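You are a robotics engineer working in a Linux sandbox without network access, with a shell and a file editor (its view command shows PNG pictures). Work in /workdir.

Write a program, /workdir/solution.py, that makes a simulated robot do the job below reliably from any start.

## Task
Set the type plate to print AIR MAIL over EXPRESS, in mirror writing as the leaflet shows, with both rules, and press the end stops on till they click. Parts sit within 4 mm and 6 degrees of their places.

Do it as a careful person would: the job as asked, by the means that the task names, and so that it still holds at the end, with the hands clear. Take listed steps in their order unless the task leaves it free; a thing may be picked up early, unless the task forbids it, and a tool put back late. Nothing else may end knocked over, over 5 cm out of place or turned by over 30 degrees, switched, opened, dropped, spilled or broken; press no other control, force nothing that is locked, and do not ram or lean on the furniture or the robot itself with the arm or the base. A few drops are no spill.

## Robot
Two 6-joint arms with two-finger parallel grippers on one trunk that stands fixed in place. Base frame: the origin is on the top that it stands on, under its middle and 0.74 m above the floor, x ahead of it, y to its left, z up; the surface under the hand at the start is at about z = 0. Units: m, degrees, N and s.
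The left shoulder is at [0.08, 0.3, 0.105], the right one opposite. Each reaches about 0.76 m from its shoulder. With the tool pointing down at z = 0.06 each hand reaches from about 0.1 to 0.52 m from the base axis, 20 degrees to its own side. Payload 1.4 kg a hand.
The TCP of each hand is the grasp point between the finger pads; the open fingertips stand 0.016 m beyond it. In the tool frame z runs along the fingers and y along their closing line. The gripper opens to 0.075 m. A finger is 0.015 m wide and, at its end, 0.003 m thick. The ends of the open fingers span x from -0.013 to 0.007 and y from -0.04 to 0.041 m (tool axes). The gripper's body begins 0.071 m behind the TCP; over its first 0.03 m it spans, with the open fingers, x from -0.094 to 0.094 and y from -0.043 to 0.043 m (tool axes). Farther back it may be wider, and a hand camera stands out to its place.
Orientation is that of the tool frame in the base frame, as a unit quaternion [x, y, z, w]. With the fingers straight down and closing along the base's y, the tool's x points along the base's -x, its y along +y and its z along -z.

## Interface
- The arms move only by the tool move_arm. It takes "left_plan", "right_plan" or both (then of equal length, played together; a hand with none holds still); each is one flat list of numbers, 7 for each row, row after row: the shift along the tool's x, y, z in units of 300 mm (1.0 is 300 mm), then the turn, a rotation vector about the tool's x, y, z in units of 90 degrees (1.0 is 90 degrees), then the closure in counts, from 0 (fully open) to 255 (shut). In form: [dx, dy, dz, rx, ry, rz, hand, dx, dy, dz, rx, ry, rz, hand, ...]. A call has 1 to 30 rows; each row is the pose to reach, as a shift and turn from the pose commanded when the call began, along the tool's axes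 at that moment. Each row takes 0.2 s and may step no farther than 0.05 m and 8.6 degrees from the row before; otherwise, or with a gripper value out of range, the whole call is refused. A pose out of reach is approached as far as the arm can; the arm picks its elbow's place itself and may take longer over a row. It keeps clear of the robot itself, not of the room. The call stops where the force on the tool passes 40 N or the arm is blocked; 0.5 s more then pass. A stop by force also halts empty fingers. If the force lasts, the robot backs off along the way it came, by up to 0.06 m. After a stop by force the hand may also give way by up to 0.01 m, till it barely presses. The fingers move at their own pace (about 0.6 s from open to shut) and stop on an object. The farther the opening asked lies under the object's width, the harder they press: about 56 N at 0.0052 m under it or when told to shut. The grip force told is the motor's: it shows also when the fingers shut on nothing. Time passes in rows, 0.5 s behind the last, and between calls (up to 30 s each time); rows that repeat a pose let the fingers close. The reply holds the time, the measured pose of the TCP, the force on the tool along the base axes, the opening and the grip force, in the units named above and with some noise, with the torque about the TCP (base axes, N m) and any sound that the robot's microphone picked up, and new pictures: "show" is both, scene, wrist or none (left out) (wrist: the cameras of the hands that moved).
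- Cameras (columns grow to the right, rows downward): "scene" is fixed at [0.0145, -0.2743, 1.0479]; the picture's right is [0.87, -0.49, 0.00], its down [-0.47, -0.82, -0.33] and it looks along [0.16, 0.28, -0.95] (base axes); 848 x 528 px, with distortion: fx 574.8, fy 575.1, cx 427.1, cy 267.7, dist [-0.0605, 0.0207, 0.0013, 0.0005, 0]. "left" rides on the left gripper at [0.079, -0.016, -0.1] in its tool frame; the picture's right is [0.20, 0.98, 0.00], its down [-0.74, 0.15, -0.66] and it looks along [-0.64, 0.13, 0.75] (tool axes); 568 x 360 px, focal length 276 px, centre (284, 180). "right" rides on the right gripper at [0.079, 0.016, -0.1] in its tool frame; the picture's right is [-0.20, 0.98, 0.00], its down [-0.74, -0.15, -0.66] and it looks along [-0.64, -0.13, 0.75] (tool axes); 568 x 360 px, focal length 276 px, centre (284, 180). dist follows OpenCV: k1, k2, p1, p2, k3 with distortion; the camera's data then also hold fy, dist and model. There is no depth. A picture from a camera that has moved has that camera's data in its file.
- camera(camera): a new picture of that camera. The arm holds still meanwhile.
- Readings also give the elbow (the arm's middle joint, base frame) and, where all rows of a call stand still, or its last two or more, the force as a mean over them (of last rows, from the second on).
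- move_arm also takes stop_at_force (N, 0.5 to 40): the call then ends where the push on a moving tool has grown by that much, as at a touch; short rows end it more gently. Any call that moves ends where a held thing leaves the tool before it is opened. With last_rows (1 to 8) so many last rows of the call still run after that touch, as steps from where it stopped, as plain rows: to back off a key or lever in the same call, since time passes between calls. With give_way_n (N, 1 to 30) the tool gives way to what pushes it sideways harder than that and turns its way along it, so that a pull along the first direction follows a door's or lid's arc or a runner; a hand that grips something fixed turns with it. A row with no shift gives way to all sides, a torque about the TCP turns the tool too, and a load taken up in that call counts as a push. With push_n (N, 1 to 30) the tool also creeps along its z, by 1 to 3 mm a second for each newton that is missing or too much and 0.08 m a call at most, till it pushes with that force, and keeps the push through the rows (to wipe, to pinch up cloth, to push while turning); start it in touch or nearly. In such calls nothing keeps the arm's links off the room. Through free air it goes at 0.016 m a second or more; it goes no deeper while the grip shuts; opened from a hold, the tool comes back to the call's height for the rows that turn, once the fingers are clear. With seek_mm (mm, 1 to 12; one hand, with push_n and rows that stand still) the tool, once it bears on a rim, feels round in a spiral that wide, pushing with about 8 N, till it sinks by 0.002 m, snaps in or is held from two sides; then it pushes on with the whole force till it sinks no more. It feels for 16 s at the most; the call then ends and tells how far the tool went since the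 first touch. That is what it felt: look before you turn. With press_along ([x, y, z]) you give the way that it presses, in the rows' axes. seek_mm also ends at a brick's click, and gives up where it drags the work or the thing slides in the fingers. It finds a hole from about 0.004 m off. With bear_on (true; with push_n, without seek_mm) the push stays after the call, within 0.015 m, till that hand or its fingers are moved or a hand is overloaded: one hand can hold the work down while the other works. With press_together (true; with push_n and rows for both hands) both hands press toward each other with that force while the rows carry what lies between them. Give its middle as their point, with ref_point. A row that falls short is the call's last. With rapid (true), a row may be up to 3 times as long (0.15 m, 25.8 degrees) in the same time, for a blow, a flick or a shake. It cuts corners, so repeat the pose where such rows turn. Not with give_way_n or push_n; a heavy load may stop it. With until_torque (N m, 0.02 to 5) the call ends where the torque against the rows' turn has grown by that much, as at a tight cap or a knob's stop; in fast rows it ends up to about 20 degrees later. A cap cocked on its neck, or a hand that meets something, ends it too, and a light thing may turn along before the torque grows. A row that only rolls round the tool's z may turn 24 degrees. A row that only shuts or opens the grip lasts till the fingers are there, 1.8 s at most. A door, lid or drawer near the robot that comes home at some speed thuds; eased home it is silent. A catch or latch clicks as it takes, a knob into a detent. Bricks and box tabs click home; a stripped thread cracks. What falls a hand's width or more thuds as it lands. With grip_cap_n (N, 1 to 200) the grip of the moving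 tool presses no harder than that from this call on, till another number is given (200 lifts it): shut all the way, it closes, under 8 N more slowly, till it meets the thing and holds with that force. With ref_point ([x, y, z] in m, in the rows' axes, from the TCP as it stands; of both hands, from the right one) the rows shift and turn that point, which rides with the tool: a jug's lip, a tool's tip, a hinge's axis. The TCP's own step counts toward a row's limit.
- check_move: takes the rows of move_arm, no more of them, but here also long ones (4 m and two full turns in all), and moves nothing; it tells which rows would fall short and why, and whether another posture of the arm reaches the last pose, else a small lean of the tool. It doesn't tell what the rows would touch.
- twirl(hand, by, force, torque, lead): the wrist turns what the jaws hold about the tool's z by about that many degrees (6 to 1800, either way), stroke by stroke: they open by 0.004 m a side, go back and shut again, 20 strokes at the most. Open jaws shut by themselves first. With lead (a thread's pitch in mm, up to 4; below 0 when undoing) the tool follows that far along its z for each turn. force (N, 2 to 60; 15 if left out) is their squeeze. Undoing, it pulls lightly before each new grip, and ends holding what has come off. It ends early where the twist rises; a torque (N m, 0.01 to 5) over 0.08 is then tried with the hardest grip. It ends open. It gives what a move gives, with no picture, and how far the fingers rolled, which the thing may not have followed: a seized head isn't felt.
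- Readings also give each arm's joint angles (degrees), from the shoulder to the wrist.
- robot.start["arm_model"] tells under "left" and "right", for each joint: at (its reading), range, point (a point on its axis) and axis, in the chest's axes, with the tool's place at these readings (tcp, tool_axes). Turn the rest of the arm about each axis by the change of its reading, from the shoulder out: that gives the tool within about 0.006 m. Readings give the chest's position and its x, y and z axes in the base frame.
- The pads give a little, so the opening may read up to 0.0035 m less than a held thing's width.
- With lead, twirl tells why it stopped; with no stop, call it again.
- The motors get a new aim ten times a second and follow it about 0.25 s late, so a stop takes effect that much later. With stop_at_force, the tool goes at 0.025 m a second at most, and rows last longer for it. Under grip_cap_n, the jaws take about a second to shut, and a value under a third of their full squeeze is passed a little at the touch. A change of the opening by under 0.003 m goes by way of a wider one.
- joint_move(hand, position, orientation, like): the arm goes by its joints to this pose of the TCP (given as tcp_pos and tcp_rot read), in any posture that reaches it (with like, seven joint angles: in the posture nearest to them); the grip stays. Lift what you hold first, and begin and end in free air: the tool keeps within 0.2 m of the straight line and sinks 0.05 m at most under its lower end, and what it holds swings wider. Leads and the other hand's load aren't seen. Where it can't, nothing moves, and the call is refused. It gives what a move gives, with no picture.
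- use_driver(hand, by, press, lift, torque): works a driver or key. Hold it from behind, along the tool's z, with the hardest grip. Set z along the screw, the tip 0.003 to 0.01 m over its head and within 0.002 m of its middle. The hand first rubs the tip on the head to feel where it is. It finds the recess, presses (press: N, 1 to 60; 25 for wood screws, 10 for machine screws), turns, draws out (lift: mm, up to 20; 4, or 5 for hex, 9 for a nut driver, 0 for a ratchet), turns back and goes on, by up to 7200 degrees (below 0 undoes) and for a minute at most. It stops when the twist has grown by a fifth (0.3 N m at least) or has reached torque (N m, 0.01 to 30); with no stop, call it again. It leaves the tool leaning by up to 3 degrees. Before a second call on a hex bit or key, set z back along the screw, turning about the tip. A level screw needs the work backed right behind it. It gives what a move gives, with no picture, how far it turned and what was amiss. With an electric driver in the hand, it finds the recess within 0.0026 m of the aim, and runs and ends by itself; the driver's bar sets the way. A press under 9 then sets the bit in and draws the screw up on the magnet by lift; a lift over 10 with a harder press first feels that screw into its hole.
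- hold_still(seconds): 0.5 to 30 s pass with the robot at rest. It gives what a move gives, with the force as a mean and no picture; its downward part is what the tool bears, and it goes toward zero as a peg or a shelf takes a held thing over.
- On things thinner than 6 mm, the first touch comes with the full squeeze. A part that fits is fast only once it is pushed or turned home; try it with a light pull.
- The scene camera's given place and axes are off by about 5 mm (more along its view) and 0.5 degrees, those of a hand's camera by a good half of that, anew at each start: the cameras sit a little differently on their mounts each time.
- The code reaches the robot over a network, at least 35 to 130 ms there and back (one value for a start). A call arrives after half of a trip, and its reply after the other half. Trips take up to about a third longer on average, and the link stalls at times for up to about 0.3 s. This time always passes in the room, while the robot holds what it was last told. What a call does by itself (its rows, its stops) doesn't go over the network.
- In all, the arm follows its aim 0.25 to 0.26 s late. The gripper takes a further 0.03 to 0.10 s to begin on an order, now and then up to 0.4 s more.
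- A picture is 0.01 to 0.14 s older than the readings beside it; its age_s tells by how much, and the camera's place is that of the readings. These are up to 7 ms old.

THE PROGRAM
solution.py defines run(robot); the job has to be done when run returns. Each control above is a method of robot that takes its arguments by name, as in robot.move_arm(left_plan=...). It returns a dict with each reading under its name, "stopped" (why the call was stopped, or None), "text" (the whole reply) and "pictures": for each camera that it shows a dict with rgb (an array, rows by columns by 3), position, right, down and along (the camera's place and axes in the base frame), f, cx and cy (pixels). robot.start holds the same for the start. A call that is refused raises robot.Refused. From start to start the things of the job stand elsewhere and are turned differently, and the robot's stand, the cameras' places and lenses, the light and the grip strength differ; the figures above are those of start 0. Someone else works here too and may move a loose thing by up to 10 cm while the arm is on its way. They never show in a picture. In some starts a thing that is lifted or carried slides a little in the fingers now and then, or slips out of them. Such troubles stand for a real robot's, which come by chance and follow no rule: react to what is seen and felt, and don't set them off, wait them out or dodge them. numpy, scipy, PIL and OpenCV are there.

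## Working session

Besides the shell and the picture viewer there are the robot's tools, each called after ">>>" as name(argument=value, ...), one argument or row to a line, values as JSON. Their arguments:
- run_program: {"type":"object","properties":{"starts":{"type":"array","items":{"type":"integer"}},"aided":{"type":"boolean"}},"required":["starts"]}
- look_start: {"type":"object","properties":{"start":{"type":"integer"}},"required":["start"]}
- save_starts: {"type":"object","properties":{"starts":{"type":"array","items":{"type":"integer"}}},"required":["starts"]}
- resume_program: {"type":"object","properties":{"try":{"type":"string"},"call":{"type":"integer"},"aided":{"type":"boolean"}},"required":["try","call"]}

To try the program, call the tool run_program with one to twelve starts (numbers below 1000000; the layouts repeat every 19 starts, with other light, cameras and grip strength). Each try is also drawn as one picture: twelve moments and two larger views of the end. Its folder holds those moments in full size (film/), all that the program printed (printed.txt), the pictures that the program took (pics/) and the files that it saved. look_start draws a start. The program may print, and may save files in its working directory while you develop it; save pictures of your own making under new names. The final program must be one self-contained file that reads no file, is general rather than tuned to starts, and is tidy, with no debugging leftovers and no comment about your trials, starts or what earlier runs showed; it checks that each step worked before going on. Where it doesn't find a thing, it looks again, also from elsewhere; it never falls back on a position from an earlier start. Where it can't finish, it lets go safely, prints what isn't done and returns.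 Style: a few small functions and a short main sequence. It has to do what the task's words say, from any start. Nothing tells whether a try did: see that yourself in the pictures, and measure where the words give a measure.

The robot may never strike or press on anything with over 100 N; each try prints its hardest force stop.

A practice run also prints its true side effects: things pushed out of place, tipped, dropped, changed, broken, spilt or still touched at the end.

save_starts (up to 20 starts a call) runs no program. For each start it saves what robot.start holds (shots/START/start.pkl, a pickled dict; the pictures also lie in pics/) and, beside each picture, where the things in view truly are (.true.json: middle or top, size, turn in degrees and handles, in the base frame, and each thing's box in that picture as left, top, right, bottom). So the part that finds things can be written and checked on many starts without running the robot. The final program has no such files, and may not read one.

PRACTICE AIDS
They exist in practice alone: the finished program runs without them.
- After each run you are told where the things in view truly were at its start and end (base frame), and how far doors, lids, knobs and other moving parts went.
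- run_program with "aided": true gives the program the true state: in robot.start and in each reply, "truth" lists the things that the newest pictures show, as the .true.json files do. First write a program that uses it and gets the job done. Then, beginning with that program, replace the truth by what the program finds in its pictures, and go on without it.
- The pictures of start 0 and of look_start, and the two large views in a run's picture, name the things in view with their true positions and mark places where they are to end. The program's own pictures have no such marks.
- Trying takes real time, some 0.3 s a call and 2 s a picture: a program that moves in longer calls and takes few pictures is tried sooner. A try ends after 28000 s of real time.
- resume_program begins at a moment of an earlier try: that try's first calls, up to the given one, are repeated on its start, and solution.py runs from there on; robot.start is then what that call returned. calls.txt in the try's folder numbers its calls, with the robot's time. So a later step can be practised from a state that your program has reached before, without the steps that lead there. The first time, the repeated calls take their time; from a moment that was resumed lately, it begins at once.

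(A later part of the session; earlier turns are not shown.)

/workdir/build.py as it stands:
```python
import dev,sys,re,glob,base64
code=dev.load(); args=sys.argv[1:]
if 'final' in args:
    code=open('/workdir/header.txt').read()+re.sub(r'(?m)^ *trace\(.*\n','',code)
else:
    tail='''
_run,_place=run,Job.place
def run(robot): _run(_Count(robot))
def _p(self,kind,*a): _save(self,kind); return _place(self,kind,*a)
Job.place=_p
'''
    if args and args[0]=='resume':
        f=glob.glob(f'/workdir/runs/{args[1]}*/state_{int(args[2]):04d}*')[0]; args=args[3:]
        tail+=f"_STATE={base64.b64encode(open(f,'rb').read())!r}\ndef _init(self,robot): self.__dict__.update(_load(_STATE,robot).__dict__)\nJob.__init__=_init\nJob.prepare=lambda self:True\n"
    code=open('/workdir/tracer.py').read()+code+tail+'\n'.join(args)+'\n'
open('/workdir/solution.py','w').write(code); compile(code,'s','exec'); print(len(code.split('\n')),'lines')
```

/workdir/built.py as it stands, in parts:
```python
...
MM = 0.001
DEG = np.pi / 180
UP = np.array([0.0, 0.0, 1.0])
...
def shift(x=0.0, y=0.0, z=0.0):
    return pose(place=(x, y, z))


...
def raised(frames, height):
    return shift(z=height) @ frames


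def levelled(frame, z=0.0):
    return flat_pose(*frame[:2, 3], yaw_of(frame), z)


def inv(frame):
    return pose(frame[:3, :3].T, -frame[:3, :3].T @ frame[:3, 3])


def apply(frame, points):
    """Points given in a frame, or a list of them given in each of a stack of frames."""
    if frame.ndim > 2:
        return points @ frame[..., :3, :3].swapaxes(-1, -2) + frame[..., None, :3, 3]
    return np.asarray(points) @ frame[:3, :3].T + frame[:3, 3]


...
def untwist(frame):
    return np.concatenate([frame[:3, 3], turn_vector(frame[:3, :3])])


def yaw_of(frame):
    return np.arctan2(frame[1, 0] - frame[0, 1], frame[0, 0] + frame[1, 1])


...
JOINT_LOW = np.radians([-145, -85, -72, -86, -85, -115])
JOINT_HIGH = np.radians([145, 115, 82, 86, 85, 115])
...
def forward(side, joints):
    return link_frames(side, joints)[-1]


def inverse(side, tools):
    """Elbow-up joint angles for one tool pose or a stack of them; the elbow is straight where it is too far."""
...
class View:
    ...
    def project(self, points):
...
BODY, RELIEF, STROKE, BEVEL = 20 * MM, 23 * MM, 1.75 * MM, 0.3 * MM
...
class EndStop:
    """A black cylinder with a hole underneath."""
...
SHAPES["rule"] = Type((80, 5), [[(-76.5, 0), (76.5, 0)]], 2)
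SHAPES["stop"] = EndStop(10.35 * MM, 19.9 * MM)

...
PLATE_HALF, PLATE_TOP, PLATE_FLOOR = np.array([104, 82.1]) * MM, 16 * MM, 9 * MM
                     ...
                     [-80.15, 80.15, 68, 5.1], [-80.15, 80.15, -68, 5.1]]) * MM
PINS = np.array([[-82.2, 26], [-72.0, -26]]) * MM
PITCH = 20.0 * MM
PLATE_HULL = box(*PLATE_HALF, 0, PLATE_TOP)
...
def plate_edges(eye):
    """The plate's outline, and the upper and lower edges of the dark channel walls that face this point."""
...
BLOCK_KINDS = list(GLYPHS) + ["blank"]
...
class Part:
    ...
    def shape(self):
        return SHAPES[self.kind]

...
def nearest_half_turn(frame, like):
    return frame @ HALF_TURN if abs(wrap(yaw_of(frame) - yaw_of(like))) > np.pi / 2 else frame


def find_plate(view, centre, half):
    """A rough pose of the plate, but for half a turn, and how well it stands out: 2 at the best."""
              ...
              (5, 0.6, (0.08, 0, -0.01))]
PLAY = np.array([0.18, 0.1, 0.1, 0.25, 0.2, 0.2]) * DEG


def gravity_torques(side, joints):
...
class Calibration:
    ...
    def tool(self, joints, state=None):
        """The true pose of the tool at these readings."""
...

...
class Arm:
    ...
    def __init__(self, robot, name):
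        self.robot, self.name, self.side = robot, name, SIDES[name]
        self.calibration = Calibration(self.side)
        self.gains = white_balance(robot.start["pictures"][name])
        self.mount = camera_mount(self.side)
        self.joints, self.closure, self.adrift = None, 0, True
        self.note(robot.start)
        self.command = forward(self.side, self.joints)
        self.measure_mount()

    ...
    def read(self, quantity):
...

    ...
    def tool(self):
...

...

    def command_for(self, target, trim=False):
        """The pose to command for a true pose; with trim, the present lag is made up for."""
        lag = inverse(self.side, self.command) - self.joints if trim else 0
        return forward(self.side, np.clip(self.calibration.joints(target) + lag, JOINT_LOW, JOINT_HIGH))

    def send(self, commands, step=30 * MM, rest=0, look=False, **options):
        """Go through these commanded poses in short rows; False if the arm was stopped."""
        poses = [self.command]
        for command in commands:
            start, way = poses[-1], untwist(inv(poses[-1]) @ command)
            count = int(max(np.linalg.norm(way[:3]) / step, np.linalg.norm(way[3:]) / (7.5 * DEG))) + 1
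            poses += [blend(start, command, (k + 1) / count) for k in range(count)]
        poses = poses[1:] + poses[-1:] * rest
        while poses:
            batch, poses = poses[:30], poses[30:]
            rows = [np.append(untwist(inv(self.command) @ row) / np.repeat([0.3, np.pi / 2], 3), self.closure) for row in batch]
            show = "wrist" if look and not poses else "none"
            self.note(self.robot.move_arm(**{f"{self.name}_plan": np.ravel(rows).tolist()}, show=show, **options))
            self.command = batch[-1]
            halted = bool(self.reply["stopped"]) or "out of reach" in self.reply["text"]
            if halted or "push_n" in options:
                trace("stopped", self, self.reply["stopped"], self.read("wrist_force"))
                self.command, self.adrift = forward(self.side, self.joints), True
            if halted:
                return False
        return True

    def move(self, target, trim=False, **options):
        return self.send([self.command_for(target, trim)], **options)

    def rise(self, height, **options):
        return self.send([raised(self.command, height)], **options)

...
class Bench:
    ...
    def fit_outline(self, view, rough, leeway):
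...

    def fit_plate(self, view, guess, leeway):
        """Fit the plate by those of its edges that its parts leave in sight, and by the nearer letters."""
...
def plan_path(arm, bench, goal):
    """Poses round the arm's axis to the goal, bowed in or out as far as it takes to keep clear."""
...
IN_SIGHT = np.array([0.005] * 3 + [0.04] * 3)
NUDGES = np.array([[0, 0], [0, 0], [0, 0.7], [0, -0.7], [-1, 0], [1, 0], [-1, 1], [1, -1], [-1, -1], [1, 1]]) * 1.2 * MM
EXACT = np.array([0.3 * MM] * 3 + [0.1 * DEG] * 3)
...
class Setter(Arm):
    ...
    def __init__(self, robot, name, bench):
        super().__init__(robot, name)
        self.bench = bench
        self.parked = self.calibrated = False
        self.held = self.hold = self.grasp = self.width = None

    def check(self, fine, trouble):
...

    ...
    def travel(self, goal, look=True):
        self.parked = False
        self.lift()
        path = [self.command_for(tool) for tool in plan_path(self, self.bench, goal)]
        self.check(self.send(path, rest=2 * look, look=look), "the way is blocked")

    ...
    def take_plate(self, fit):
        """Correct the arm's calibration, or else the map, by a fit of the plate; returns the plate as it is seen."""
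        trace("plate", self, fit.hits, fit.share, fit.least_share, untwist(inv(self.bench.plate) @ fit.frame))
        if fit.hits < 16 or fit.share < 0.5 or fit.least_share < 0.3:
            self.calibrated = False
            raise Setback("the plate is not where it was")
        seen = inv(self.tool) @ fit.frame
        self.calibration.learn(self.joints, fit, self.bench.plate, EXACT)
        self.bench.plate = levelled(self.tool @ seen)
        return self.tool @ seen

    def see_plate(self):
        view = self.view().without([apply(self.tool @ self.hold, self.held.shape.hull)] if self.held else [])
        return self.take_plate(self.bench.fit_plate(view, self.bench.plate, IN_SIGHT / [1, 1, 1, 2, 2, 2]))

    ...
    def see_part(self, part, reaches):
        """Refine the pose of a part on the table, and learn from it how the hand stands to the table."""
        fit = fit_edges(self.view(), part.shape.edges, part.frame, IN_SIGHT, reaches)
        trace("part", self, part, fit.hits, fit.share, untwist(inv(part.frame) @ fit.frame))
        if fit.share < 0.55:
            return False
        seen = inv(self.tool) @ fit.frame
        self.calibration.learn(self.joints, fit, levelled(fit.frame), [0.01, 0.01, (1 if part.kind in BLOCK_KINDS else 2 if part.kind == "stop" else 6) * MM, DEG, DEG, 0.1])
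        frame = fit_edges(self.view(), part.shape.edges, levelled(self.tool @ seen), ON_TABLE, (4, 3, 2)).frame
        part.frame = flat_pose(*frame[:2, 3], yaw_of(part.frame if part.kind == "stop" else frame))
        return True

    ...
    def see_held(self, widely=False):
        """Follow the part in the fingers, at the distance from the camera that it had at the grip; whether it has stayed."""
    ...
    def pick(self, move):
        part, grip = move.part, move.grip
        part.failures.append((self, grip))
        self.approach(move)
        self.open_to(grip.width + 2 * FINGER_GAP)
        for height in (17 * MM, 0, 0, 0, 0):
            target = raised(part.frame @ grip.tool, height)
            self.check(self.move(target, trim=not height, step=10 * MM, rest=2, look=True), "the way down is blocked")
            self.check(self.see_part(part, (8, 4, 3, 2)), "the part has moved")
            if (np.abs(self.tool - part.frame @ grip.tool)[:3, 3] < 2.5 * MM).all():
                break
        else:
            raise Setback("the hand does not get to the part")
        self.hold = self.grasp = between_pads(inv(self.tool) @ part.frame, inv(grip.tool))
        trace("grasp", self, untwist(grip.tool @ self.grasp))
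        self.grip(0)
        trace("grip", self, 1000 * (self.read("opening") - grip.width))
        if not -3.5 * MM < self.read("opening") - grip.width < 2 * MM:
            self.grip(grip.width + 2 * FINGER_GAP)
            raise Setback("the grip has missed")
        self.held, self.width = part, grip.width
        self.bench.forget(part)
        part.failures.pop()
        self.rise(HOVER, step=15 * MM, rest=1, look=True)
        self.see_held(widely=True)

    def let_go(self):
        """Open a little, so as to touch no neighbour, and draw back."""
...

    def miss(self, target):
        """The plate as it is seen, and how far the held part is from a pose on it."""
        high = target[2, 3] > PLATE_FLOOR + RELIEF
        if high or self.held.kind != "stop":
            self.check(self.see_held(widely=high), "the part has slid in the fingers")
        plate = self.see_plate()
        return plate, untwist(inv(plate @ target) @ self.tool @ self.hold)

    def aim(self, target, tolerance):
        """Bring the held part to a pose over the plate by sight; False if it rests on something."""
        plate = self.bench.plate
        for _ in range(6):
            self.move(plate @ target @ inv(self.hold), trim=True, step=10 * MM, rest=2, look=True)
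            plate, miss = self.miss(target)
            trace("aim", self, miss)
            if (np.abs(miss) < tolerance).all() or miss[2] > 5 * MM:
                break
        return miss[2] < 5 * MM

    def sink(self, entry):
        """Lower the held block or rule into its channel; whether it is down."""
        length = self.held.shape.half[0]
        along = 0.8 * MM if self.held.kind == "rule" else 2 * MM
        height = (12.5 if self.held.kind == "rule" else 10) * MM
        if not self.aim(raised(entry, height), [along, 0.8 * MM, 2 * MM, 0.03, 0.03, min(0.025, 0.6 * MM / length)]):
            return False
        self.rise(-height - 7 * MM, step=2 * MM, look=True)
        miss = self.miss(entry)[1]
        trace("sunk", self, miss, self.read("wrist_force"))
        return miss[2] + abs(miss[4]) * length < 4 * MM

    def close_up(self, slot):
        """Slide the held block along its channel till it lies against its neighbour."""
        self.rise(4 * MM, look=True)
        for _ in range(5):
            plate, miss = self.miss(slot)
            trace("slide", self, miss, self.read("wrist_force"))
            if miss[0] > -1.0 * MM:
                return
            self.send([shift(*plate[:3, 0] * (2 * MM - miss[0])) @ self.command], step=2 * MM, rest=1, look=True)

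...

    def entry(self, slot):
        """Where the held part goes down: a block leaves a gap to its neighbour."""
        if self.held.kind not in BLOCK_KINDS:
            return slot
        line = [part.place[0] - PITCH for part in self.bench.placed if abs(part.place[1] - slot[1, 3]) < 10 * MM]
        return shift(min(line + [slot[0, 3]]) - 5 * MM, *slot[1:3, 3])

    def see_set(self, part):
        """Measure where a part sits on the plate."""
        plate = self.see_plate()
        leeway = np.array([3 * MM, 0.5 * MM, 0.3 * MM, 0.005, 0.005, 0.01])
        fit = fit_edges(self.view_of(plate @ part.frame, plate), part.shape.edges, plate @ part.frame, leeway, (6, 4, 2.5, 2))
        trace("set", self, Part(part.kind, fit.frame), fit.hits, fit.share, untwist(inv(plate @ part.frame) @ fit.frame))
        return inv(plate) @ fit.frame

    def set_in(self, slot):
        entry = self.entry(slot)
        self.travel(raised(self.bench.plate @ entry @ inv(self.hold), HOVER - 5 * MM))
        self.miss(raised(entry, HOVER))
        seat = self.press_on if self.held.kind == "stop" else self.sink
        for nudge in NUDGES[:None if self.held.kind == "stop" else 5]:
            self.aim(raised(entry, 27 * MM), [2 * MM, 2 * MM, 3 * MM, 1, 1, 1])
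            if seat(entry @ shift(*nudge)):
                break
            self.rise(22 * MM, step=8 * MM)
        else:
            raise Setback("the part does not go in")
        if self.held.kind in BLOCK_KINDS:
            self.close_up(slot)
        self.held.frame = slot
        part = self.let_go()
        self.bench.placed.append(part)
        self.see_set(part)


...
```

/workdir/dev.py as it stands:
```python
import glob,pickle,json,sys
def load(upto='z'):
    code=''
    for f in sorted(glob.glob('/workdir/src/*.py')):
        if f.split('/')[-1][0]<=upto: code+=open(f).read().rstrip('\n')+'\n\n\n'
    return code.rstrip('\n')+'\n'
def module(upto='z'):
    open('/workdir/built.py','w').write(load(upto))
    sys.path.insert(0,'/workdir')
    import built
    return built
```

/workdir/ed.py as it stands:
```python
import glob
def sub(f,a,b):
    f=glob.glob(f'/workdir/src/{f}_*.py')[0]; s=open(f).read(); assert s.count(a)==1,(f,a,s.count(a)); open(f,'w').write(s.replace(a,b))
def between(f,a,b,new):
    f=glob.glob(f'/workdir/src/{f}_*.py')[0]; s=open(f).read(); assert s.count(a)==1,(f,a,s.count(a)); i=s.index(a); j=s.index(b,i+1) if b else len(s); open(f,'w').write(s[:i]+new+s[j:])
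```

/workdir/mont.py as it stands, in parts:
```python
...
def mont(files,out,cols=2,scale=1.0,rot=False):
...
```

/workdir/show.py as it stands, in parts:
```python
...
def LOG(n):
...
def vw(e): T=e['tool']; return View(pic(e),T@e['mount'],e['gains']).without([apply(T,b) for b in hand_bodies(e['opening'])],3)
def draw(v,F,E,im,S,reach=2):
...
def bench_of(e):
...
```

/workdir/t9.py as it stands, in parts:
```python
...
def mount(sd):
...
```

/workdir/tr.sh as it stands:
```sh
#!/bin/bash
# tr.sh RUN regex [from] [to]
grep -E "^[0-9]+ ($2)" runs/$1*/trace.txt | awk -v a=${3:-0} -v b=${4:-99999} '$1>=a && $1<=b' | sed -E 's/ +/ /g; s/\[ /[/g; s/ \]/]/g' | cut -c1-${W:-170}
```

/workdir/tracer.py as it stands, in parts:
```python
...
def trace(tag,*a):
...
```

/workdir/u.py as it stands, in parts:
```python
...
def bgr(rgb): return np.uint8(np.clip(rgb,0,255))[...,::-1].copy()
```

```bash
cd /workdir && python3 - <<'E'
from ed import *
sub('d','EndStop(10.35 * MM, 19.9 * MM)','EndStop(10.5 * MM, 20 * MM)')
sub('j','(1 if part.kind in BLOCK_KINDS else 2 if part.kind == "stop" else 6) * MM','(1 if part.kind in BLOCK_KINDS else 5) * MM')
between('g','    def command_for(self','    def send(self','''    def command_for(self, target, start):
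        """The pose to command for a true pose, allowing for sag and for the friction on the way from these joint angles."""
        joints = self.calibration.joints(target)
        lag = self.sag + self.friction * np.tanh((joints - start) / STICKING)
        return forward(self.side, np.clip(joints + lag, JOINT_LOW, JOINT_HIGH))

''')
between('g','    def move(self, target','    def rise(self','''    def move(self, *targets, **options):
        """Go through these true poses, and learn from how far the joints then trail; False if the arm was stopped."""
        starts = [self.joints] + [self.calibration.joints(target) for target in targets[:-1]]
        if not self.send([self.command_for(*pair) for pair in zip(targets, starts)], **options):
            return False
        way = np.tanh((self.joints - starts[-1]) / STICKING)
        surprise = np.clip(inverse(self.side, self.command) - self.joints - self.sag - self.friction * way, -0.6 * DEG, 0.6 * DEG)
        self.sag, self.friction = self.sag + 0.35 * surprise, np.maximum(self.friction + 0.05 * surprise * way, 0)
        return True

''')
sub('g','''        self.joints, self.closure, self.adrift = None, 0, True
''','''        self.joints, self.closure, self.adrift = None, 0, True
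        self.sag, self.friction = np.zeros(6), FRICTION
''')
sub('g','''0.25, 0.2, 0.2]) * DEG
''','''0.25, 0.2, 0.2]) * DEG
FRICTION, STICKING = np.array([0.15, 0.35, 0.25, 0.15, 0.2, 0.2]) * DEG, 0.3 * DEG
''')
sub('j','''        path = [self.command_for(tool) for tool in plan_path(self, self.bench, goal)]
        self.check(self.send(path, rest=2 * look, look=look), "the way is blocked")''','''        self.check(self.move(*plan_path(self, self.bench, goal), rest=2 * look, look=look), "the way is blocked")''')
sub('j','self.move(target, trim=not height, step','self.move(target, step')
sub('j','''        self.held = self.hold = self.grasp = self.width = None''','''        self.held = self.hold = self.grasp = self.width = self.plate = None''')
sub('j','''by a fit of the plate; returns the plate as it is seen."""''','''by a fit of the plate, and keep the plate as this hand sees it."""''')
sub('j','''        self.bench.plate = levelled(self.tool @ seen)
        return self.tool @ seen
''','''        self.plate = self.tool @ seen
        self.bench.plate = levelled(self.plate)
''')
sub('j','        return self.take_plate(self.bench.fit_plate','        self.take_plate(self.bench.fit_plate')
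between('j','    def miss(self, target):','    def entry(self','''    def miss(self, target):
        """How far the held part is seen to be from a pose on the plate."""
        high = target[2, 3] > PLATE_FLOOR + RELIEF
        if high or self.held.kind != "stop":
            self.check(self.see_held(widely=high), "the part has slid in the fingers")
        self.see_plate()
        return untwist(inv(self.plate @ target) @ self.tool @ self.hold)

    def bring(self, target, step=10 * MM):
        self.move(self.plate @ target @ inv(self.hold), step=step, rest=2, look=True)
        return self.miss(target)

    def aim(self, target, tolerance):
        """Bring the held part to a pose over the plate by sight; False if it rests on something."""
        for _ in range(6):
            miss = self.bring(target)
            trace("aim", self, miss)
            if (np.abs(miss) < tolerance).all() or miss[2] > 5 * MM:
                break
        return miss[2] < 5 * MM

    def sink(self, entry):
        """Lower the held block or rule into its channel; whether it is down."""
        length = self.held.shape.half[0]
        along = 0.8 * MM if self.held.kind == "rule" else 2 * MM
        height = (12.5 if self.held.kind == "rule" else 11) * MM
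        if not self.aim(raised(entry, height), [along, 0.8 * MM, 2 * MM, 0.03, 0.03, min(0.025, 0.6 * MM / length)]):
            return False
        self.rise(-height - 7 * MM, step=2 * MM, look=True)
        miss = self.miss(entry)
        trace("sunk", self, miss, self.read("wrist_force"))
        return miss[2] + abs(miss[4]) * length < 4 * MM

    def close_up(self, slot):
        """Slide the held block along its channel till it lies against its neighbour."""
        self.rise(6 * MM, look=True)
        for _ in range(5):
            miss = self.miss(slot)
            trace("slide", self, miss, self.read("wrist_force"))
            if miss[0] > -1.0 * MM:
                return
            self.send([shift(*self.plate[:3, 0] * (2 * MM - miss[0])) @ self.command], step=2 * MM, rest=1, look=True)

    def press_on(self, slot):
        """Lower the held end stop over its pin and press it home; whether it clicked."""
        if not self.aim(raised(slot, 17 * MM), [1.2 * MM, 1.2 * MM, 2.5 * MM, 0.03, 0.03, 1]):
            return False
        above_tip = self.bring(raised(slot, 5 * MM), 2 * MM)[2] + 5 * MM - PIN_HEIGHT
        trace("stop down", self, self.miss(slot), self.read("wrist_force"))
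        if above_tip > -3 * MM:
            self.correct_range(above_tip if above_tip < 4 * MM else 0)
            return False
        for force in (22, 32):
            self.send([], rest=5, push_n=force, seek_mm=2, press_along=(self.tool[:3, :3].T @ -UP).tolist(), look=True)
            trace("stop pressed", self, "snap" in self.reply["text"], self.miss(slot), self.read("wrist_force"))
            if "snap" in self.reply["text"]:
                return True
        return False

    def correct_range(self, too_high):
        """A touch has shown the held part to be lower than it seems: it lies farther along the line of sight."""
        sight = self.hold[:3, 3] - self.mount[:3, 3]
        farther = shift(*sight * too_high / -(self.tool[2, :3] @ sight))
        self.hold, self.grasp = farther @ self.hold, farther @ self.grasp

''')
between('j','    def see_set(self, part):','    def set_in','')
sub('j','''        part = self.let_go()
        self.bench.placed.append(part)
        self.see_set(part)
''','''        self.bench.placed.append(self.let_go())
''')
sub('j','''        for nudge in NUDGES[:None if self.held.kind == "stop" else 5]:
            self.aim(raised(entry, 27 * MM), [2 * MM, 2 * MM, 3 * MM, 1, 1, 1])
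            if seat(entry @ shift(*nudge)):
                break
            self.rise(22 * MM, step=8 * MM)
''','''        for nudge in NUDGES[:None if self.held.kind == "stop" else 5]:
            self.aim(raised(entry, 27 * MM), [2 * MM, 2 * MM, 3 * MM, 1, 1, 1])
            if seat(entry @ shift(*nudge)):
                break
            self.rise(20 * MM, step=8 * MM)
''')
between('j','NUDGES = ','EXACT = ','NUDGES = np.array([[0, 0], [0, 0], [0, 0.7], [0, -0.7], [0, 0], [-1, 0], [1, 0], [-1, 1], [1, -1], [-1, -1], [1, 1]]) * MM\n')
sub('d','PINS = np.array([[-82.2, 26], [-72.0, -26]]) * MM','PINS, PIN_HEIGHT = np.array([[-82.2, 26], [-72.0, -26]]) * MM, 12 * MM')
E
cat > sm.py <<'E'
import sys,glob,re,collections,numpy as np
for pat in sys.argv[1:]:
  for d in sorted(glob.glob(f'/workdir/runs/{pat}*')):
    try: T=open(d+'/trace.txt').read().split('\n')
    except Exception: continue
    out=[];cur=None
    for l in T:
        w=l.split()
        if len(w)<2: continue
        if w[1]=='move': cur=collections.Counter(); out.append([f"{w[0]}:{w[2]}/{w[5][0]}"+('>' if 'None' not in l else '')+(f"${w[4]}" if float(w[4])>3 else ''),cur,''])
        elif cur is not None:
            cur[w[1] if w[1]!='stop' else w[2]]+=1
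            if w[1]=='setback': out[-1][2]+=f" !!{w[0]} {' '.join(w[2:])[:40]}!!"
        elif w[1]=='setback': out.append([f"!!{' '.join(w[2:])[:40]}",collections.Counter(),''])
    print(d.split('/')[-1],' '.join(a+(f"[a{c['aim']}]" if c['aim']>6 else '')+(f"[x{c['sunk']+c['down']}]" if c['sunk']+c['down']>1 else '')+s for a,c,s in out))
E
python3 build.py
```

```text
1637 lines
```

>>> run_program(
  starts=[0,1,2,3],
)

```text
start 0: the program ran to its end; ended at 791 s after 391 calls; force stops 0; side effects: none; picture: runs/029_start0/film.png
truly, at the start (base frame, m): type plate middle [0.31, 0.0, 0.011], turned -90.0 degrees; letter a type block middle [0.433, 0.103, 0.012], turned -48.0 degrees; letter i type block middle [0.332, -0.412, 0.012], turned 22.0 degrees; letter r type block middle [0.269, 0.234, 0.012], turned -133.0 degrees; blank type block middle [0.427, -0.328, 0.01], turned 73.0 degrees; letter m type block middle [0.19, 0.047, 0.012], turned 34.0 degrees; letter a type block middle [0.419, 0.274, 0.012], turned -14.0 degrees; letter i type block middle [0.467, 0.351, 0.012], turned -58.0 degrees; letter l type block middle [0.232, 0.163, 0.012], turned -139.0 degrees; letter e type block middle [0.382, -0.359, 0.012], turned -10.0 degrees; letter x type block middle [0.453, 0.017, 0.012], turned 150.0 degrees; letter p type block middle [0.173, -0.117, 0.012], turned 129.0 degrees; letter r type block middle [0.255, 0.359, 0.012], turned -62.0 degrees; letter e type block middle [0.501, -0.072, 0.012], turned 25.0 degrees; letter s type block middle [0.225, -0.23, 0.012], turned 123.0 degrees; letter s type block middle [0.397, -0.23, 0.012], turned 25.0 degrees
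truly, at the end (base frame, m): type plate middle [0.31, 0.0, 0.011], turned -90.0 degrees; letter a type block middle [0.336, -0.082, 0.021], turned -90.0 degrees; letter i type block middle [0.336, -0.062, 0.021], turned 90.0 degrees; letter r type block middle [0.284, -0.012, 0.021], turned -90.0 degrees; blank type block middle [0.336, -0.022, 0.019], turned 90.0 degrees; letter m type block middle [0.336, -0.002, 0.021], turned -90.0 degrees; letter a type block middle [0.336, 0.018, 0.021], turned -90.0 degrees; letter i type block middle [0.336, 0.038, 0.021], turned -90.0 degrees; letter l type block middle [0.336, 0.058, 0.021], turned -90.0 degrees; letter e type block middle [0.284, -0.072, 0.021], turned -90.0 degrees; letter x type block middle [0.284, -0.052, 0.021], turned 90.0 degrees; letter p type block middle [0.284, -0.032, 0.021], turned -90.0 degrees; letter r type block middle [0.336, -0.042, 0.021], turned -90.0 degrees; letter e type block middle [0.284, 0.008, 0.021], turned -90.0 degrees; letter s type block middle [0.284, 0.028, 0.021], turned -90.0 degrees; letter s type block middle [0.284, 0.048, 0.021], turned 90.0 degrees
The plate is set.

start 1: the program ran to its end; ended at 511 s after 196 calls; force stops 0; side effects: none; picture: runs/029_start1/film.png
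truly, at the start (base frame, m): type plate middle [0.36, -0.05, 0.011], turned -90.0 degrees; letter a type block middle [0.234, -0.144, 0.012], turned -150.0 degrees; letter r type block middle [0.261, 0.191, 0.012], turned 121.0 degrees; blank type block middle [0.349, -0.333, 0.01], turned 176.0 degrees; letter m type block middle [0.212, 0.22, 0.012], turned -163.0 degrees; letter a type block middle [0.562, -0.031, 0.012], turned 160.0 degrees; letter i type block middle [0.55, -0.136, 0.012], turned 131.0 degrees; letter l type block middle [0.236, 0.094, 0.012], turned -74.0 degrees; letter e type block middle [0.245, -0.332, 0.012], turned -2.0 degrees; letter x type block middle [0.387, 0.217, 0.012], turned -36.0 degrees; letter p type block middle [0.539, -0.292, 0.012], turned 53.0 degrees; letter r type block middle [0.506, 0.309, 0.012], turned -163.0 degrees; letter e type block middle [0.468, 0.216, 0.012], turned -178.0 degrees; letter s type block middle [0.439, -0.265, 0.012], turned -168.0 degrees; letter s type block middle [0.307, -0.391, 0.012], turned 118.0 degrees; type rule middle [0.514, 0.099, 0.012], turned -96.0 degrees
truly, at the end (base frame, m): type plate middle [0.36, -0.05, 0.011], turned -90.0 degrees; letter a type block middle [0.386, -0.132, 0.021], turned -90.0 degrees; letter i type block middle [0.386, -0.112, 0.021], turned 90.0 degrees; letter r type block middle [0.386, -0.092, 0.021], turned -90.0 degrees; blank type block middle [0.386, -0.072, 0.019], turned -90.0 degrees; letter m type block middle [0.386, -0.052, 0.021], turned -90.0 degrees; letter a type block middle [0.562, -0.031, 0.012], turned 160.0 degrees; letter i type block middle [0.55, -0.136, 0.012], turned 131.0 degrees; letter l type block middle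 [0.236, 0.094, 0.012], turned -74.0 degrees; letter e type block middle [0.245, -0.332, 0.012], turned -2.0 degrees; letter x type block middle [0.387, 0.217, 0.012], turned -36.0 degrees; letter p type block middle [0.539, -0.292, 0.012], turned 53.0 degrees; letter r type block middle [0.506, 0.309, 0.012], turned -163.0 degrees; letter e type block middle [0.468, 0.216, 0.012], turned -178.0 degrees; letter s type block middle [0.439, -0.265, 0.012], turned -168.0 degrees; letter s type block middle [0.307, -0.391, 0.012], turned 118.0 degrees
Setback: the part is not where it was.
Setback: the part is not where it was.
Setback: the part is not the one expected.
Setback: the part is not the one expected.
Setback: the part is not the one expected.
Setback: the part is not the one expected.
Setback: the part is not where it was.
Setback: the part is not the one expected.
Setback: the part is not the one expected.
Setback: the part is not the one expected.
Not set: A, I, L, E, X, P, R, E, S, S, rule, rule, stop, stop

start 2: the program ran to its end; ended at 1117 s after 515 calls; force stops 0; side effects: none; picture: runs/029_start2/film.png
truly, at the start (base frame, m): type plate middle [0.31, 0.0, 0.011], turned -90.0 degrees; letter a type block middle [0.455, 0.024, 0.012], turned -80.0 degrees; letter i type block middle [0.166, -0.29, 0.012], turned -54.0 degrees; letter r type block middle [0.116, 0.075, 0.012], turned -161.0 degrees; blank type block middle [0.194, -0.23, 0.01], turned 163.0 degrees; letter m type block middle [0.365, 0.135, 0.012], turned 78.0 degrees; letter a type block middle [0.295, 0.258, 0.012], turned 117.0 degrees; letter i type block middle [0.184, 0.303, 0.012], turned 45.0 degrees; letter l type block middle [0.156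, 0.209, 0.012], turned 69.0 degrees; letter e type block middle [0.55, -0.085, 0.012], turned 152.0 degrees; letter p type block middle [0.498, -0.154, 0.012], turned -76.0 degrees; letter r type block middle [0.165, -0.044, 0.012], turned -33.0 degrees; letter e type block middle [0.27, 0.184, 0.012], turned 56.0 degrees; letter s type block middle [0.347, -0.375, 0.012], turned -93.0 degrees; letter s type block middle [0.367, -0.245, 0.012], turned 30.0 degrees; type rule middle [0.437, 0.329, 0.012], turned -104.0 degrees
truly, at the end (base frame, m): type plate middle [0.31, 0.0, 0.011], turned -90.0 degrees; letter a type block middle [0.336, -0.082, 0.021], turned -90.0 degrees; letter i type block middle [0.336, 0.038, 0.021], turned -90.0 degrees; letter r type block middle [0.284, -0.012, 0.021], turned -90.0 degrees; blank type block middle [0.336, -0.022, 0.019], turned 90.0 degrees; letter m type block middle [0.336, -0.002, 0.021], turned -90.0 degrees; letter a type block middle [0.336, 0.018, 0.021], turned -90.0 degrees; letter i type block middle [0.336, -0.062, 0.021], turned -90.0 degrees; letter l type block middle [0.336, 0.06, 0.021], turned -90.0 degrees; letter e type block middle [0.284, 0.008, 0.021], turned -90.0 degrees; letter x type block middle [0.284, -0.052, 0.021], turned -90.0 degrees; letter p type block middle [0.284, -0.032, 0.021], turned -90.0 degrees; letter r type block middle [0.336, -0.042, 0.021], turned -90.0 degrees; letter e type block middle [0.284, -0.072, 0.021], turned -90.0 degrees; letter s type block middle [0.284, 0.028, 0.021], turned 90.0 degrees; letter s type block middle [0.284, 0.048, 0.021], turned 90.0 degrees
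Setback: the part is not the one expected.
Setback: the way down is blocked.
Setback: the way down is blocked.
Setback: the part is not the one expected.
Setback: the way is blocked.
Setback: the part is not where it was.
The plate is set.

start 3: the program ran to its end; ended at 1078 s after 529 calls; force stops 0; side effects: none; picture: runs/029_start3/film.png
truly, at the start (base frame, m): type plate middle [0.36, -0.05, 0.011], turned -90.0 degrees; letter a type block middle [0.385, 0.188, 0.012], turned 74.0 degrees; letter i type block middle [0.233, -0.399, 0.012], turned -20.0 degrees; letter r type block middle [0.158, 0.037, 0.012], turned -174.0 degrees; blank type block middle [0.568, -0.235, 0.01], turned 38.0 degrees; letter m type block middle [0.227, 0.023, 0.012], turned 13.0 degrees; letter a type block middle [0.49, -0.082, 0.012], turned 132.0 degrees; letter i type block middle [0.545, -0.049, 0.012], turned 176.0 degrees; letter l type block middle [0.247, 0.231, 0.012], turned 167.0 degrees; letter e type block middle [0.451, -0.26, 0.012], turned -56.0 degrees; letter x type block middle [0.496, 0.024, 0.012], turned 7.0 degrees; letter p type block middle [0.395, -0.321, 0.012], turned 153.0 degrees; letter r type block middle [0.337, 0.142, 0.012], turned 40.0 degrees; letter e type block middle [0.455, 0.126, 0.012], turned 179.0 degrees; letter s type block middle [0.576, -0.102, 0.012], turned -147.0 degrees; letter s type block middle [0.239, -0.177, 0.012], turned -4.0 degrees
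truly, at the end (base frame, m): type plate middle [0.36, -0.051, 0.011], turned -90.0 degrees; letter a type block middle [0.386, -0.033, 0.021], turned -90.0 degrees; letter i type block middle [0.386, -0.013, 0.021], turned 90.0 degrees; letter r type block middle [0.334, -0.063, 0.021], turned -90.0 degrees; blank type block middle [0.386, -0.073, 0.019], turned 90.0 degrees; letter m type block middle [0.386, -0.053, 0.021], turned -90.0 degrees; letter a type block middle [0.386, -0.133, 0.021], turned -90.0 degrees; letter i type block middle [0.386, -0.113, 0.021], turned -90.0 degrees; letter l type block middle [0.386, 0.007, 0.021], turned -91.0 degrees; letter e type block middle [0.334, -0.123, 0.021], turned -90.0 degrees; letter x type block middle [0.334, -0.103, 0.021], turned -90.0 degrees; letter p type block middle [0.334, -0.083, 0.021], turned -90.0 degrees; letter r type block middle [0.386, -0.093, 0.021], turned -90.0 degrees; letter e type block middle [0.334, -0.043, 0.021], turned -90.0 degrees; letter s type block middle [0.334, -0.003, 0.021], turned -90.0 degrees; letter s type block middle [0.334, -0.023, 0.021], turned 90.0 degrees
Setback: the part has slid in the fingers.
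Setback: the part does not go in.
Setback: the part does not go in.
The plate is set.
```

```bash
cd /workdir && python3 sm.py 029
```

```text
029_start0 15:A/l 42:I/r 75:R/l 99:blank/r 126:M/l> 134:M/l 161:A/l 188:I/l 212:L/r 242:E/r> 250:E/l 277:X/l 301:P/r 328:R/r 358:E/r> 366:E/r 399:S/r 426:S/r 453:rule/l 472:rule/r 494:stop/l 514:stop/r
029_start1 15:A/r 48:I/r 81:R/l> 89:R/r 125:blank/r 152:M/l> 160:M/r 190:A/l> !!192 the part is not where it was!! 194:A/l> !!196 the part is not where it was!! 198:A/l> !!199 the part is not the one expected!! 201:A/l> !!202 the part is not the one expected!! 204:A/l> !!205 the part is not the one expected!! 207:A/l> !!208 the part is not the one expected!! 210:A/l> !!212 the part is not where it was!! 214:A/l> !!215 the part is not the one expected!! 217:A/l> !!218 the part is not the one expected!! 220:A/l> !!221 the part is not the one expected!!
029_start2 15:A/l 42:I/l 75:R/r 102:blank/r> 110:blank/r 137:M/l 164:A/l> 172:A/l 196:I/r> 204:I/r 231:L/r !!232 the part is not the one expected!! 234:L/l !!237 the way down is blocked!! 239:L/l> !!242 the way down is blocked!! 244:L/l> 252:L/l 276:E/l 306:X/l !!307 the part is not the one expected!! 310:X/r !!312 the way is blocked!! 314:X/r 347:P/r> 355:P/r 382:R/l[a10][x2] 433:E/r 460:S/r 487:S/r 517:rule/l 541:rule/r 568:stop/l 588:stop/r>$3.90 !!590 the part is not where it was!! 593:stop/r> 602:stop/r[x2]
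029_start3 15:A/r 48:I/r 85:R/l 112:blank/r 145:M/l 172:A/l !!180 the part has slid in the fingers!! 184:A/r 211:I/r> 219:I/r 249:L/l> 257:L/l 281:E/r> 289:E/r 322:X/l 349:P/r 376:R/l 406:E/l> 414:E/l 438:S/r 468:S/r 504:rule/r 528:rule/l[a19][x5] !!610 the part does not go in!! 614:rule/l[a13][x5] !!677 the part does not go in!! 681:rule/l 699:stop/r[a8][x2] 736:stop/l
```

```bash
cd /workdir && W=420 ./tr.sh 029_start1 "survey|move|part" 0 3; W=420 ./tr.sh 029_start1 "survey|move|part" 189 205; python3 show.py 029_start1 2 1.3 None 191 195 211
```

```text
0 survey plate (0.351,-0.031,90) A(0.227,-0.126,-150) A(0.554,-0.011,160) E(0.239,-0.313,0) E(0.459,0.235,-175) I(0.542,-0.115,130) L(0.227,0.111,-75) M(0.202,0.238,-160) N(0.415,-0.196,85) R(0.252,0.209,120) S(0.301,-0.371,120) S(0.432,-0.245,15) T(0.350,-0.256,-85) X(0.378,0.235,145) blank(0.343,-0.319,5) rule(0.507,0.118,84) stop(0.390,-0.278,0) stop(0.312,0.194,0)
1 survey plate (0.351,-0.030,90) A(0.227,-0.126,-150) A(0.554,-0.011,160) E(0.239,-0.313,0) E(0.459,0.235,-175) I(0.541,-0.116,130) L(0.227,0.111,-75) M(0.202,0.238,-160) N(0.415,-0.196,85) P(0.532,-0.271,55) R(0.252,0.209,120) R(0.496,0.329,-165) S(0.301,-0.371,120) S(0.432,-0.245,15) T(0.350,-0.256,-85) X(0.378,0.235,145) blank(0.343,-0.319,5) rule(0.503,0.118,85) rule(0.461,-0.376,-66) stop(0.390,-0.276,0) stop(0.
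2 survey plate (0.351,-0.030,90) A(0.227,-0.126,-150) A(0.554,-0.011,160) E(0.239,-0.313,0) E(0.459,0.235,-175) I(0.542,-0.115,130) I(0.175,-0.398,15) L(0.227,0.111,-75) M(0.202,0.238,-160) N(0.415,-0.196,85) P(0.532,-0.271,55) R(0.251,0.209,120) R(0.496,0.329,-165) S(0.301,-0.371,120) S(0.432,-0.245,15) T(0.350,-0.256,-85) X(0.378,0.235,145) blank(0.342,-0.314,0) rule(0.504,0.118,84) rule(0.461,-0.376,-66) stop(0.39
190 move A cost 1.56 left (0.554,-0.011,160) lean 35 w 28 spot (0.210,0.000,30)
191 part L t=321.1 A(0.554,-0.011,160) 0 0.00 [0. 0. 0. 0. 0. 0.]
193 survey plate (0.353,-0.031,-90) A(0.554,-0.011,160) E(0.239,-0.313,0) E(0.459,0.235,-175) I(0.541,-0.116,130) L(0.227,0.111,-75) N(0.415,-0.196,85) P(0.532,-0.271,55) R(0.496,0.329,-165) S(0.301,-0.371,120) S(0.432,-0.245,10) T(0.350,-0.256,-85) X(0.378,0.235,145) rule(0.506,0.118,84) rule(0.459,-0.377,-65) stop(0.312,0.194,0) stop(0.390,-0.278,0)
194 move A cost 1.56 left (0.554,-0.011,160) lean 35 w 28 spot (0.210,0.000,30)
195 part L t=341.2 A(0.554,-0.011,160) 0 0.00 [0. 0. 0. 0. 0. 0.]
197 survey plate (0.353,-0.031,-90) A(0.554,-0.011,160) E(0.239,-0.313,0) E(0.459,0.235,-175) I(0.542,-0.115,130) L(0.227,0.111,-75) N(0.415,-0.196,85) P(0.532,-0.271,55) R(0.496,0.329,-165) S(0.301,-0.371,120) S(0.432,-0.245,10) T(0.350,-0.256,-85) X(0.378,0.235,145) rule(0.504,0.118,84) rule(0.461,-0.376,-64) stop(0.312,0.194,0) stop(0.390,-0.278,0)
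198 move A cost 1.56 left (0.554,-0.011,160) lean 35 w 28 spot (0.210,0.000,30)
200 survey plate (0.353,-0.031,-90) A(0.554,-0.011,160) E(0.239,-0.313,0) E(0.459,0.235,-175) I(0.542,-0.115,130) L(0.227,0.111,-75) N(0.415,-0.196,85) P(0.532,-0.271,55) R(0.496,0.329,-165) S(0.301,-0.371,120) S(0.432,-0.245,10) T(0.350,-0.256,-85) X(0.378,0.235,145) blank(0.627,0.001,125) rule(0.503,0.118,84) rule(0.461,-0.376,-65) stop(0.312,0.194,0) stop(0.390,-0.278,0)
201 move A cost 1.56 left (0.554,-0.011,160) lean 35 w 28 spot (0.210,0.000,30)
203 survey plate (0.353,-0.031,-90) A(0.554,-0.011,160) E(0.239,-0.313,0) E(0.459,0.235,-175) I(0.541,-0.116,130) L(0.227,0.111,-75) N(0.415,-0.196,85) P(0.532,-0.271,55) R(0.496,0.329,-165) S(0.301,-0.371,120) S(0.432,-0.245,10) T(0.350,-0.256,-85) X(0.378,0.235,145) blank(0.611,0.004,150) rule(0.504,0.118,86) rule(0.461,-0.376,-64) stop(0.312,0.194,0) stop(0.390,-0.278,0)
204 move A cost 1.56 left (0.554,-0.011,160) lean 35 w 28 spot (0.210,0.000,30)
```

View /workdir/v/m.png

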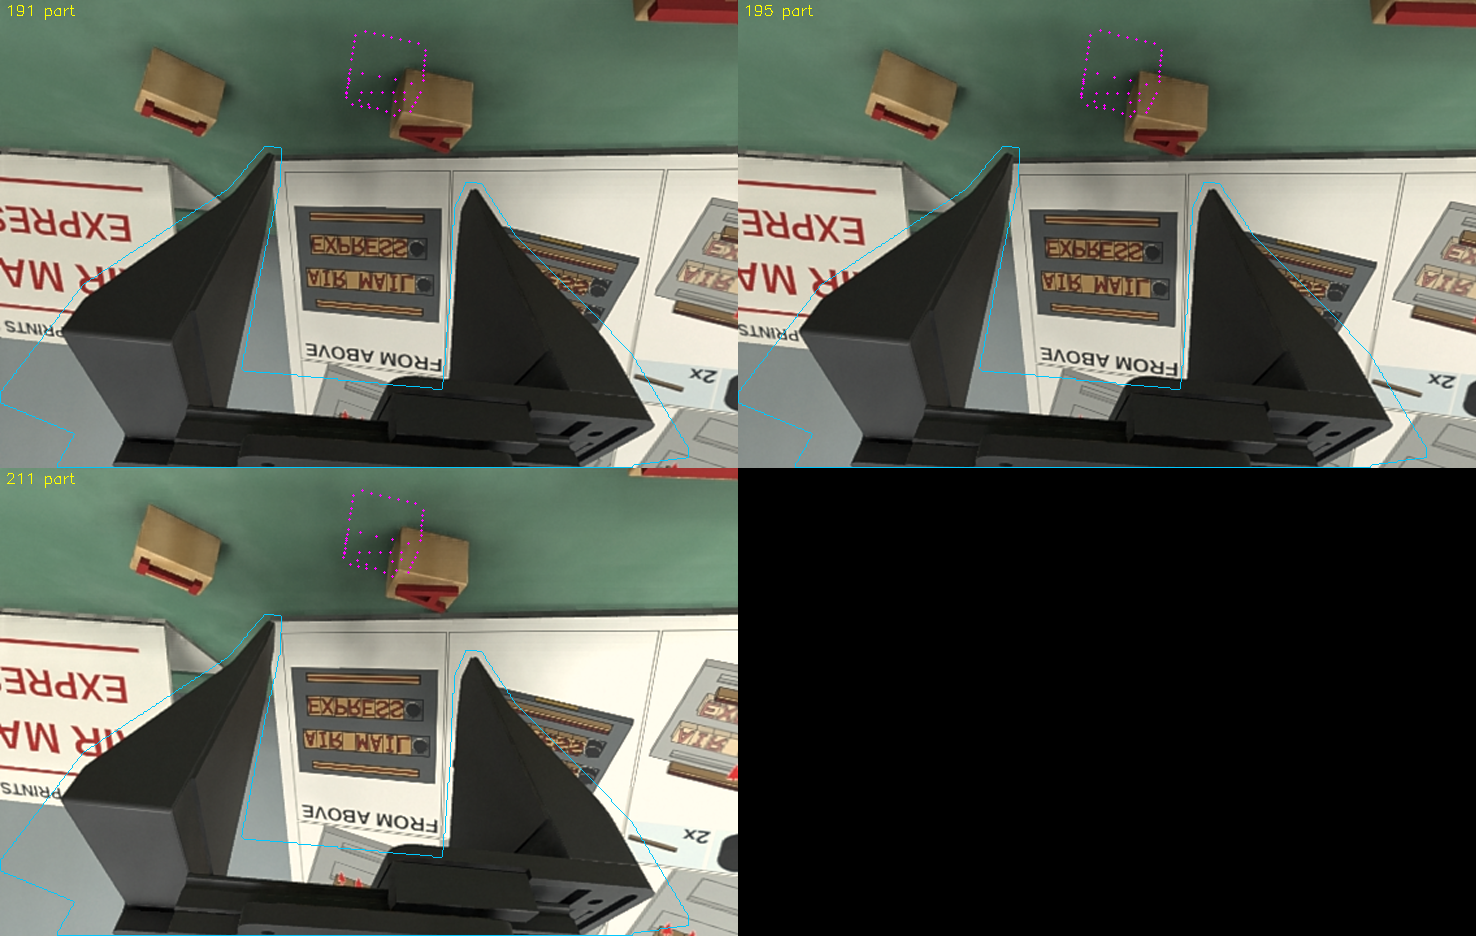

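```bash
cd /workdir && cat > t37.py <<'E'
from show import *
for run in sys.argv[1:]:
    L=LOG(run); print(run)
    print([ (e['n'],e['h'][0],*np.round(e['plate'][:2,3]*1000).astype(int).tolist(),round(yaw_of(e['plate'])/DEG,1)) for e in L if e['tag']=='plate'][:8],[ (e['n'],*np.round(e['plate'][:2,3]*1000).astype(int).tolist(),round(yaw_of(e['plate'])/DEG,1)) for e in L if e['tag']=='plate'][8::40])
    sv=L[2]; out=[]
    for a,b in zip(L,L[1:]+L[:1]):
        if a['tag']=='grasp': pass
        if a['tag']=='part' and b['tag']=='grasp':
            d=min([(np.linalg.norm(F[:2,3]-a['frame'][:2,3]),i) for i,(k,F) in enumerate(sv['parts'])]); F=sv['parts'][d[1]][1]
            if d[0]<.03: out.append((a['h'][0],*np.round(F[:2,3]*100).astype(int).tolist(),np.round((a['frame']-F)[:2,3]*1000).astype(int).tolist()))
    print(out)
E
python3 t37.py 029_start1 029_start2 029_start3; W=150 ./tr.sh 029_start1 "plate|way" 0 14
```

```text
029_start1
[(4, 'r', 351, -30, np.float64(-89.7)), (6, 'r', 351, -30, np.float64(-89.6)), (8, 'r', 351, -30, np.float64(-89.6)), (10, 'l', 351, -30, np.float64(-89.6)), (12, 'l', 350, -32, np.float64(-89.4)), (14, 'l', 348, -15, np.float64(-91.5)), (23, 'r', 352, -19, np.float64(-90.8)), (25, 'r', 351, -31, np.float64(-89.6))] [(28, 351, -31, np.float64(-89.6)), (188, 353, -31, np.float64(-89.6))]
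[('r', 23, -13, [-2, 1]), ('r', 18, -40, [-2, 0]), ('l', 25, 21, [-9, 10]), ('r', 34, -31, [-1, -1]), ('l', 20, 24, [-9, 6])]
029_start2
[(4, 'r', 317, -13, np.float64(-89.7)), (6, 'r', 317, -13, np.float64(-89.8)), (8, 'r', 317, -13, np.float64(-89.7)), (10, 'l', 317, -13, np.float64(-89.7)), (12, 'l', 317, -13, np.float64(-89.7)), (14, 'l', 317, -13, np.float64(-89.7)), (23, 'l', 317, -13, np.float64(-89.8)), (25, 'l', 317, -13, np.float64(-89.8))] [(28, 317, -13, np.float64(-89.8)), (194, 317, -12, np.float64(-89.8)), (395, 317, -13, np.float64(-89.8)), (539, 317, -12, np.float64(-89.7))]
[('l', 46, 1, [-2, 1]), ('l', 19, 29, [-1, -2]), ('r', 17, -6, [0, 6]), ('r', 20, -25, [-2, 9]), ('l', 37, 12, [-2, 1]), ('l', 30, 25, [-2, -2]), ('r', 17, -31, [-4, 10]), ('l', 16, 20, [1, -3]), ('l', 28, 17, [1, -3]), ('r', 51, -17, [-7, 2]), ('l', 12, 6, [2, 0]), ('r', 56, -10, [-5, 2]), ('r', 36, -40, [-4, 8]), ('r', 38, -26, [-4, 7]), ('l', 44, 32, [-2, -6]), ('l', 36, 17, [1, -6]), ('r', 7, -8, [3, -1])]
029_start3
[(4, 'r', 362, -38, np.float64(-89.4)), (6, 'r', 362, -38, np.float64(-89.4)), (8, 'r', 362, -38, np.float64(-89.4)), (10, 'l', 362, -38, np.float64(-89.4)), (12, 'l', 362, -38, np.float64(-89.4)), (14, 'l', 362, -38, np.float64(-89.4)), (23, 'r', 362, -38, np.float64(-89.4)), (25, 'r', 362, -38, np.float64(-89.3))] [(28, 362, -39, np.float64(-89.3)), (192, 362, -39, np.float64(-89.4)), (365, 362, -39, np.float64(-89.4)), (523, 362, -39, np.float64(-89.5)), (660, 362, -43, np.float64(-89.6))]
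[('r', 49, -7, [0, 4]), ('r', 55, -4, [-1, 6]), ('l', 34, 15, [-2, 1]), ('r', 57, -22, [-1, 3]), ('l', 23, 3, [-3, -1]), ('l', 39, 20, [-4, 2]), ('r', 24, -39, [1, 1]), ('l', 25, 24, [-4, 2]), ('l', 34, 15, [6, -18]), ('r', 46, -25, [0, 3]), ('l', 50, 4, [0, 4]), ('r', 40, -31, [0, 2]), ('l', 16, 5, [-3, -2]), ('l', 46, 14, [-2, 4]), ('l', 34, 15, [5, -18]), ('r', 24, -17, [-3, 1]), ('r', 58, -9, [0, 2]), ('r', 48, -44, [5, -6]), ('l', 54, 14, [-2, 4]), ('r', 36, -19, [0, 2]), ('l', 29, 11, [-3, 1])]
3 way round R t=21.4 [139, 160]
4 plate R t=21.4 160 0.96 0.90 [29.5 5.2 -6.8 -2.7 -1.5 1.8]
5 way round R t=23.7 [129, 114]
6 plate R t=23.7 129 0.96 0.89 [1.8 1. 0.9 -0.4 0.1 -0.2]
7 way round R t=26.6 [187, 138]
8 plate R t=26.6 187 1.00 1.00 [0.4 1.1 0.2 0.3 0.1 -0.2]
9 way round L t=42.1 [122, 116]
10 plate L t=42.1 122 0.71 0.39 [52.2 11.7 -5. 5.2 -0.6 0.]
11 way round L t=44.2 [171, 133]
12 plate L t=44.2 171 0.99 0.99 [-16.3 -1.9 9.2 -3.5 -1.7 -2.1]
13 way round L t=46.9 [105, 73]
14 plate L t=46.9 105 0.78 0.72 [4.1 3.8 8.4 -2.3 -2. 0.6]
```

```bash
cd /workdir && cat > t38.py <<'E'
from show import *
ims=[]
for run,idx in (('029_start1',(10,14)),):
    L=LOG(run)
    for i in idx:
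        e=L[i]; v=vw(e); b=bench_of(e)
        rough=nearest_half_turn(find_plate(v,b.plate[:3,3],.25)[0],b.plate); o=b.fit_outline(v,rough,3*IN_SIGHT); f=b.fit_plate(v,o,3*IN_SIGHT)
        im=cv2.resize(bgr(v.rgb*1.2),None,fx=1.4,fy=1.4)
        for F,c in ((b.plate,(255,0,0)),(rough,(0,0,255)),(o,(0,255,255))): cv2.polylines(im,[np.int32(v.project(apply(F,PLATE_HULL[4:]))*1.4)],True,c)
        draw(v,f.frame,plate_edges(apply(inv(f.frame),v.camera[:3,3])),im,1.4); ims.append(im)
mont(ims,'v/m.png',2)
E
python3 t38.py
```

```text
(no output)
```

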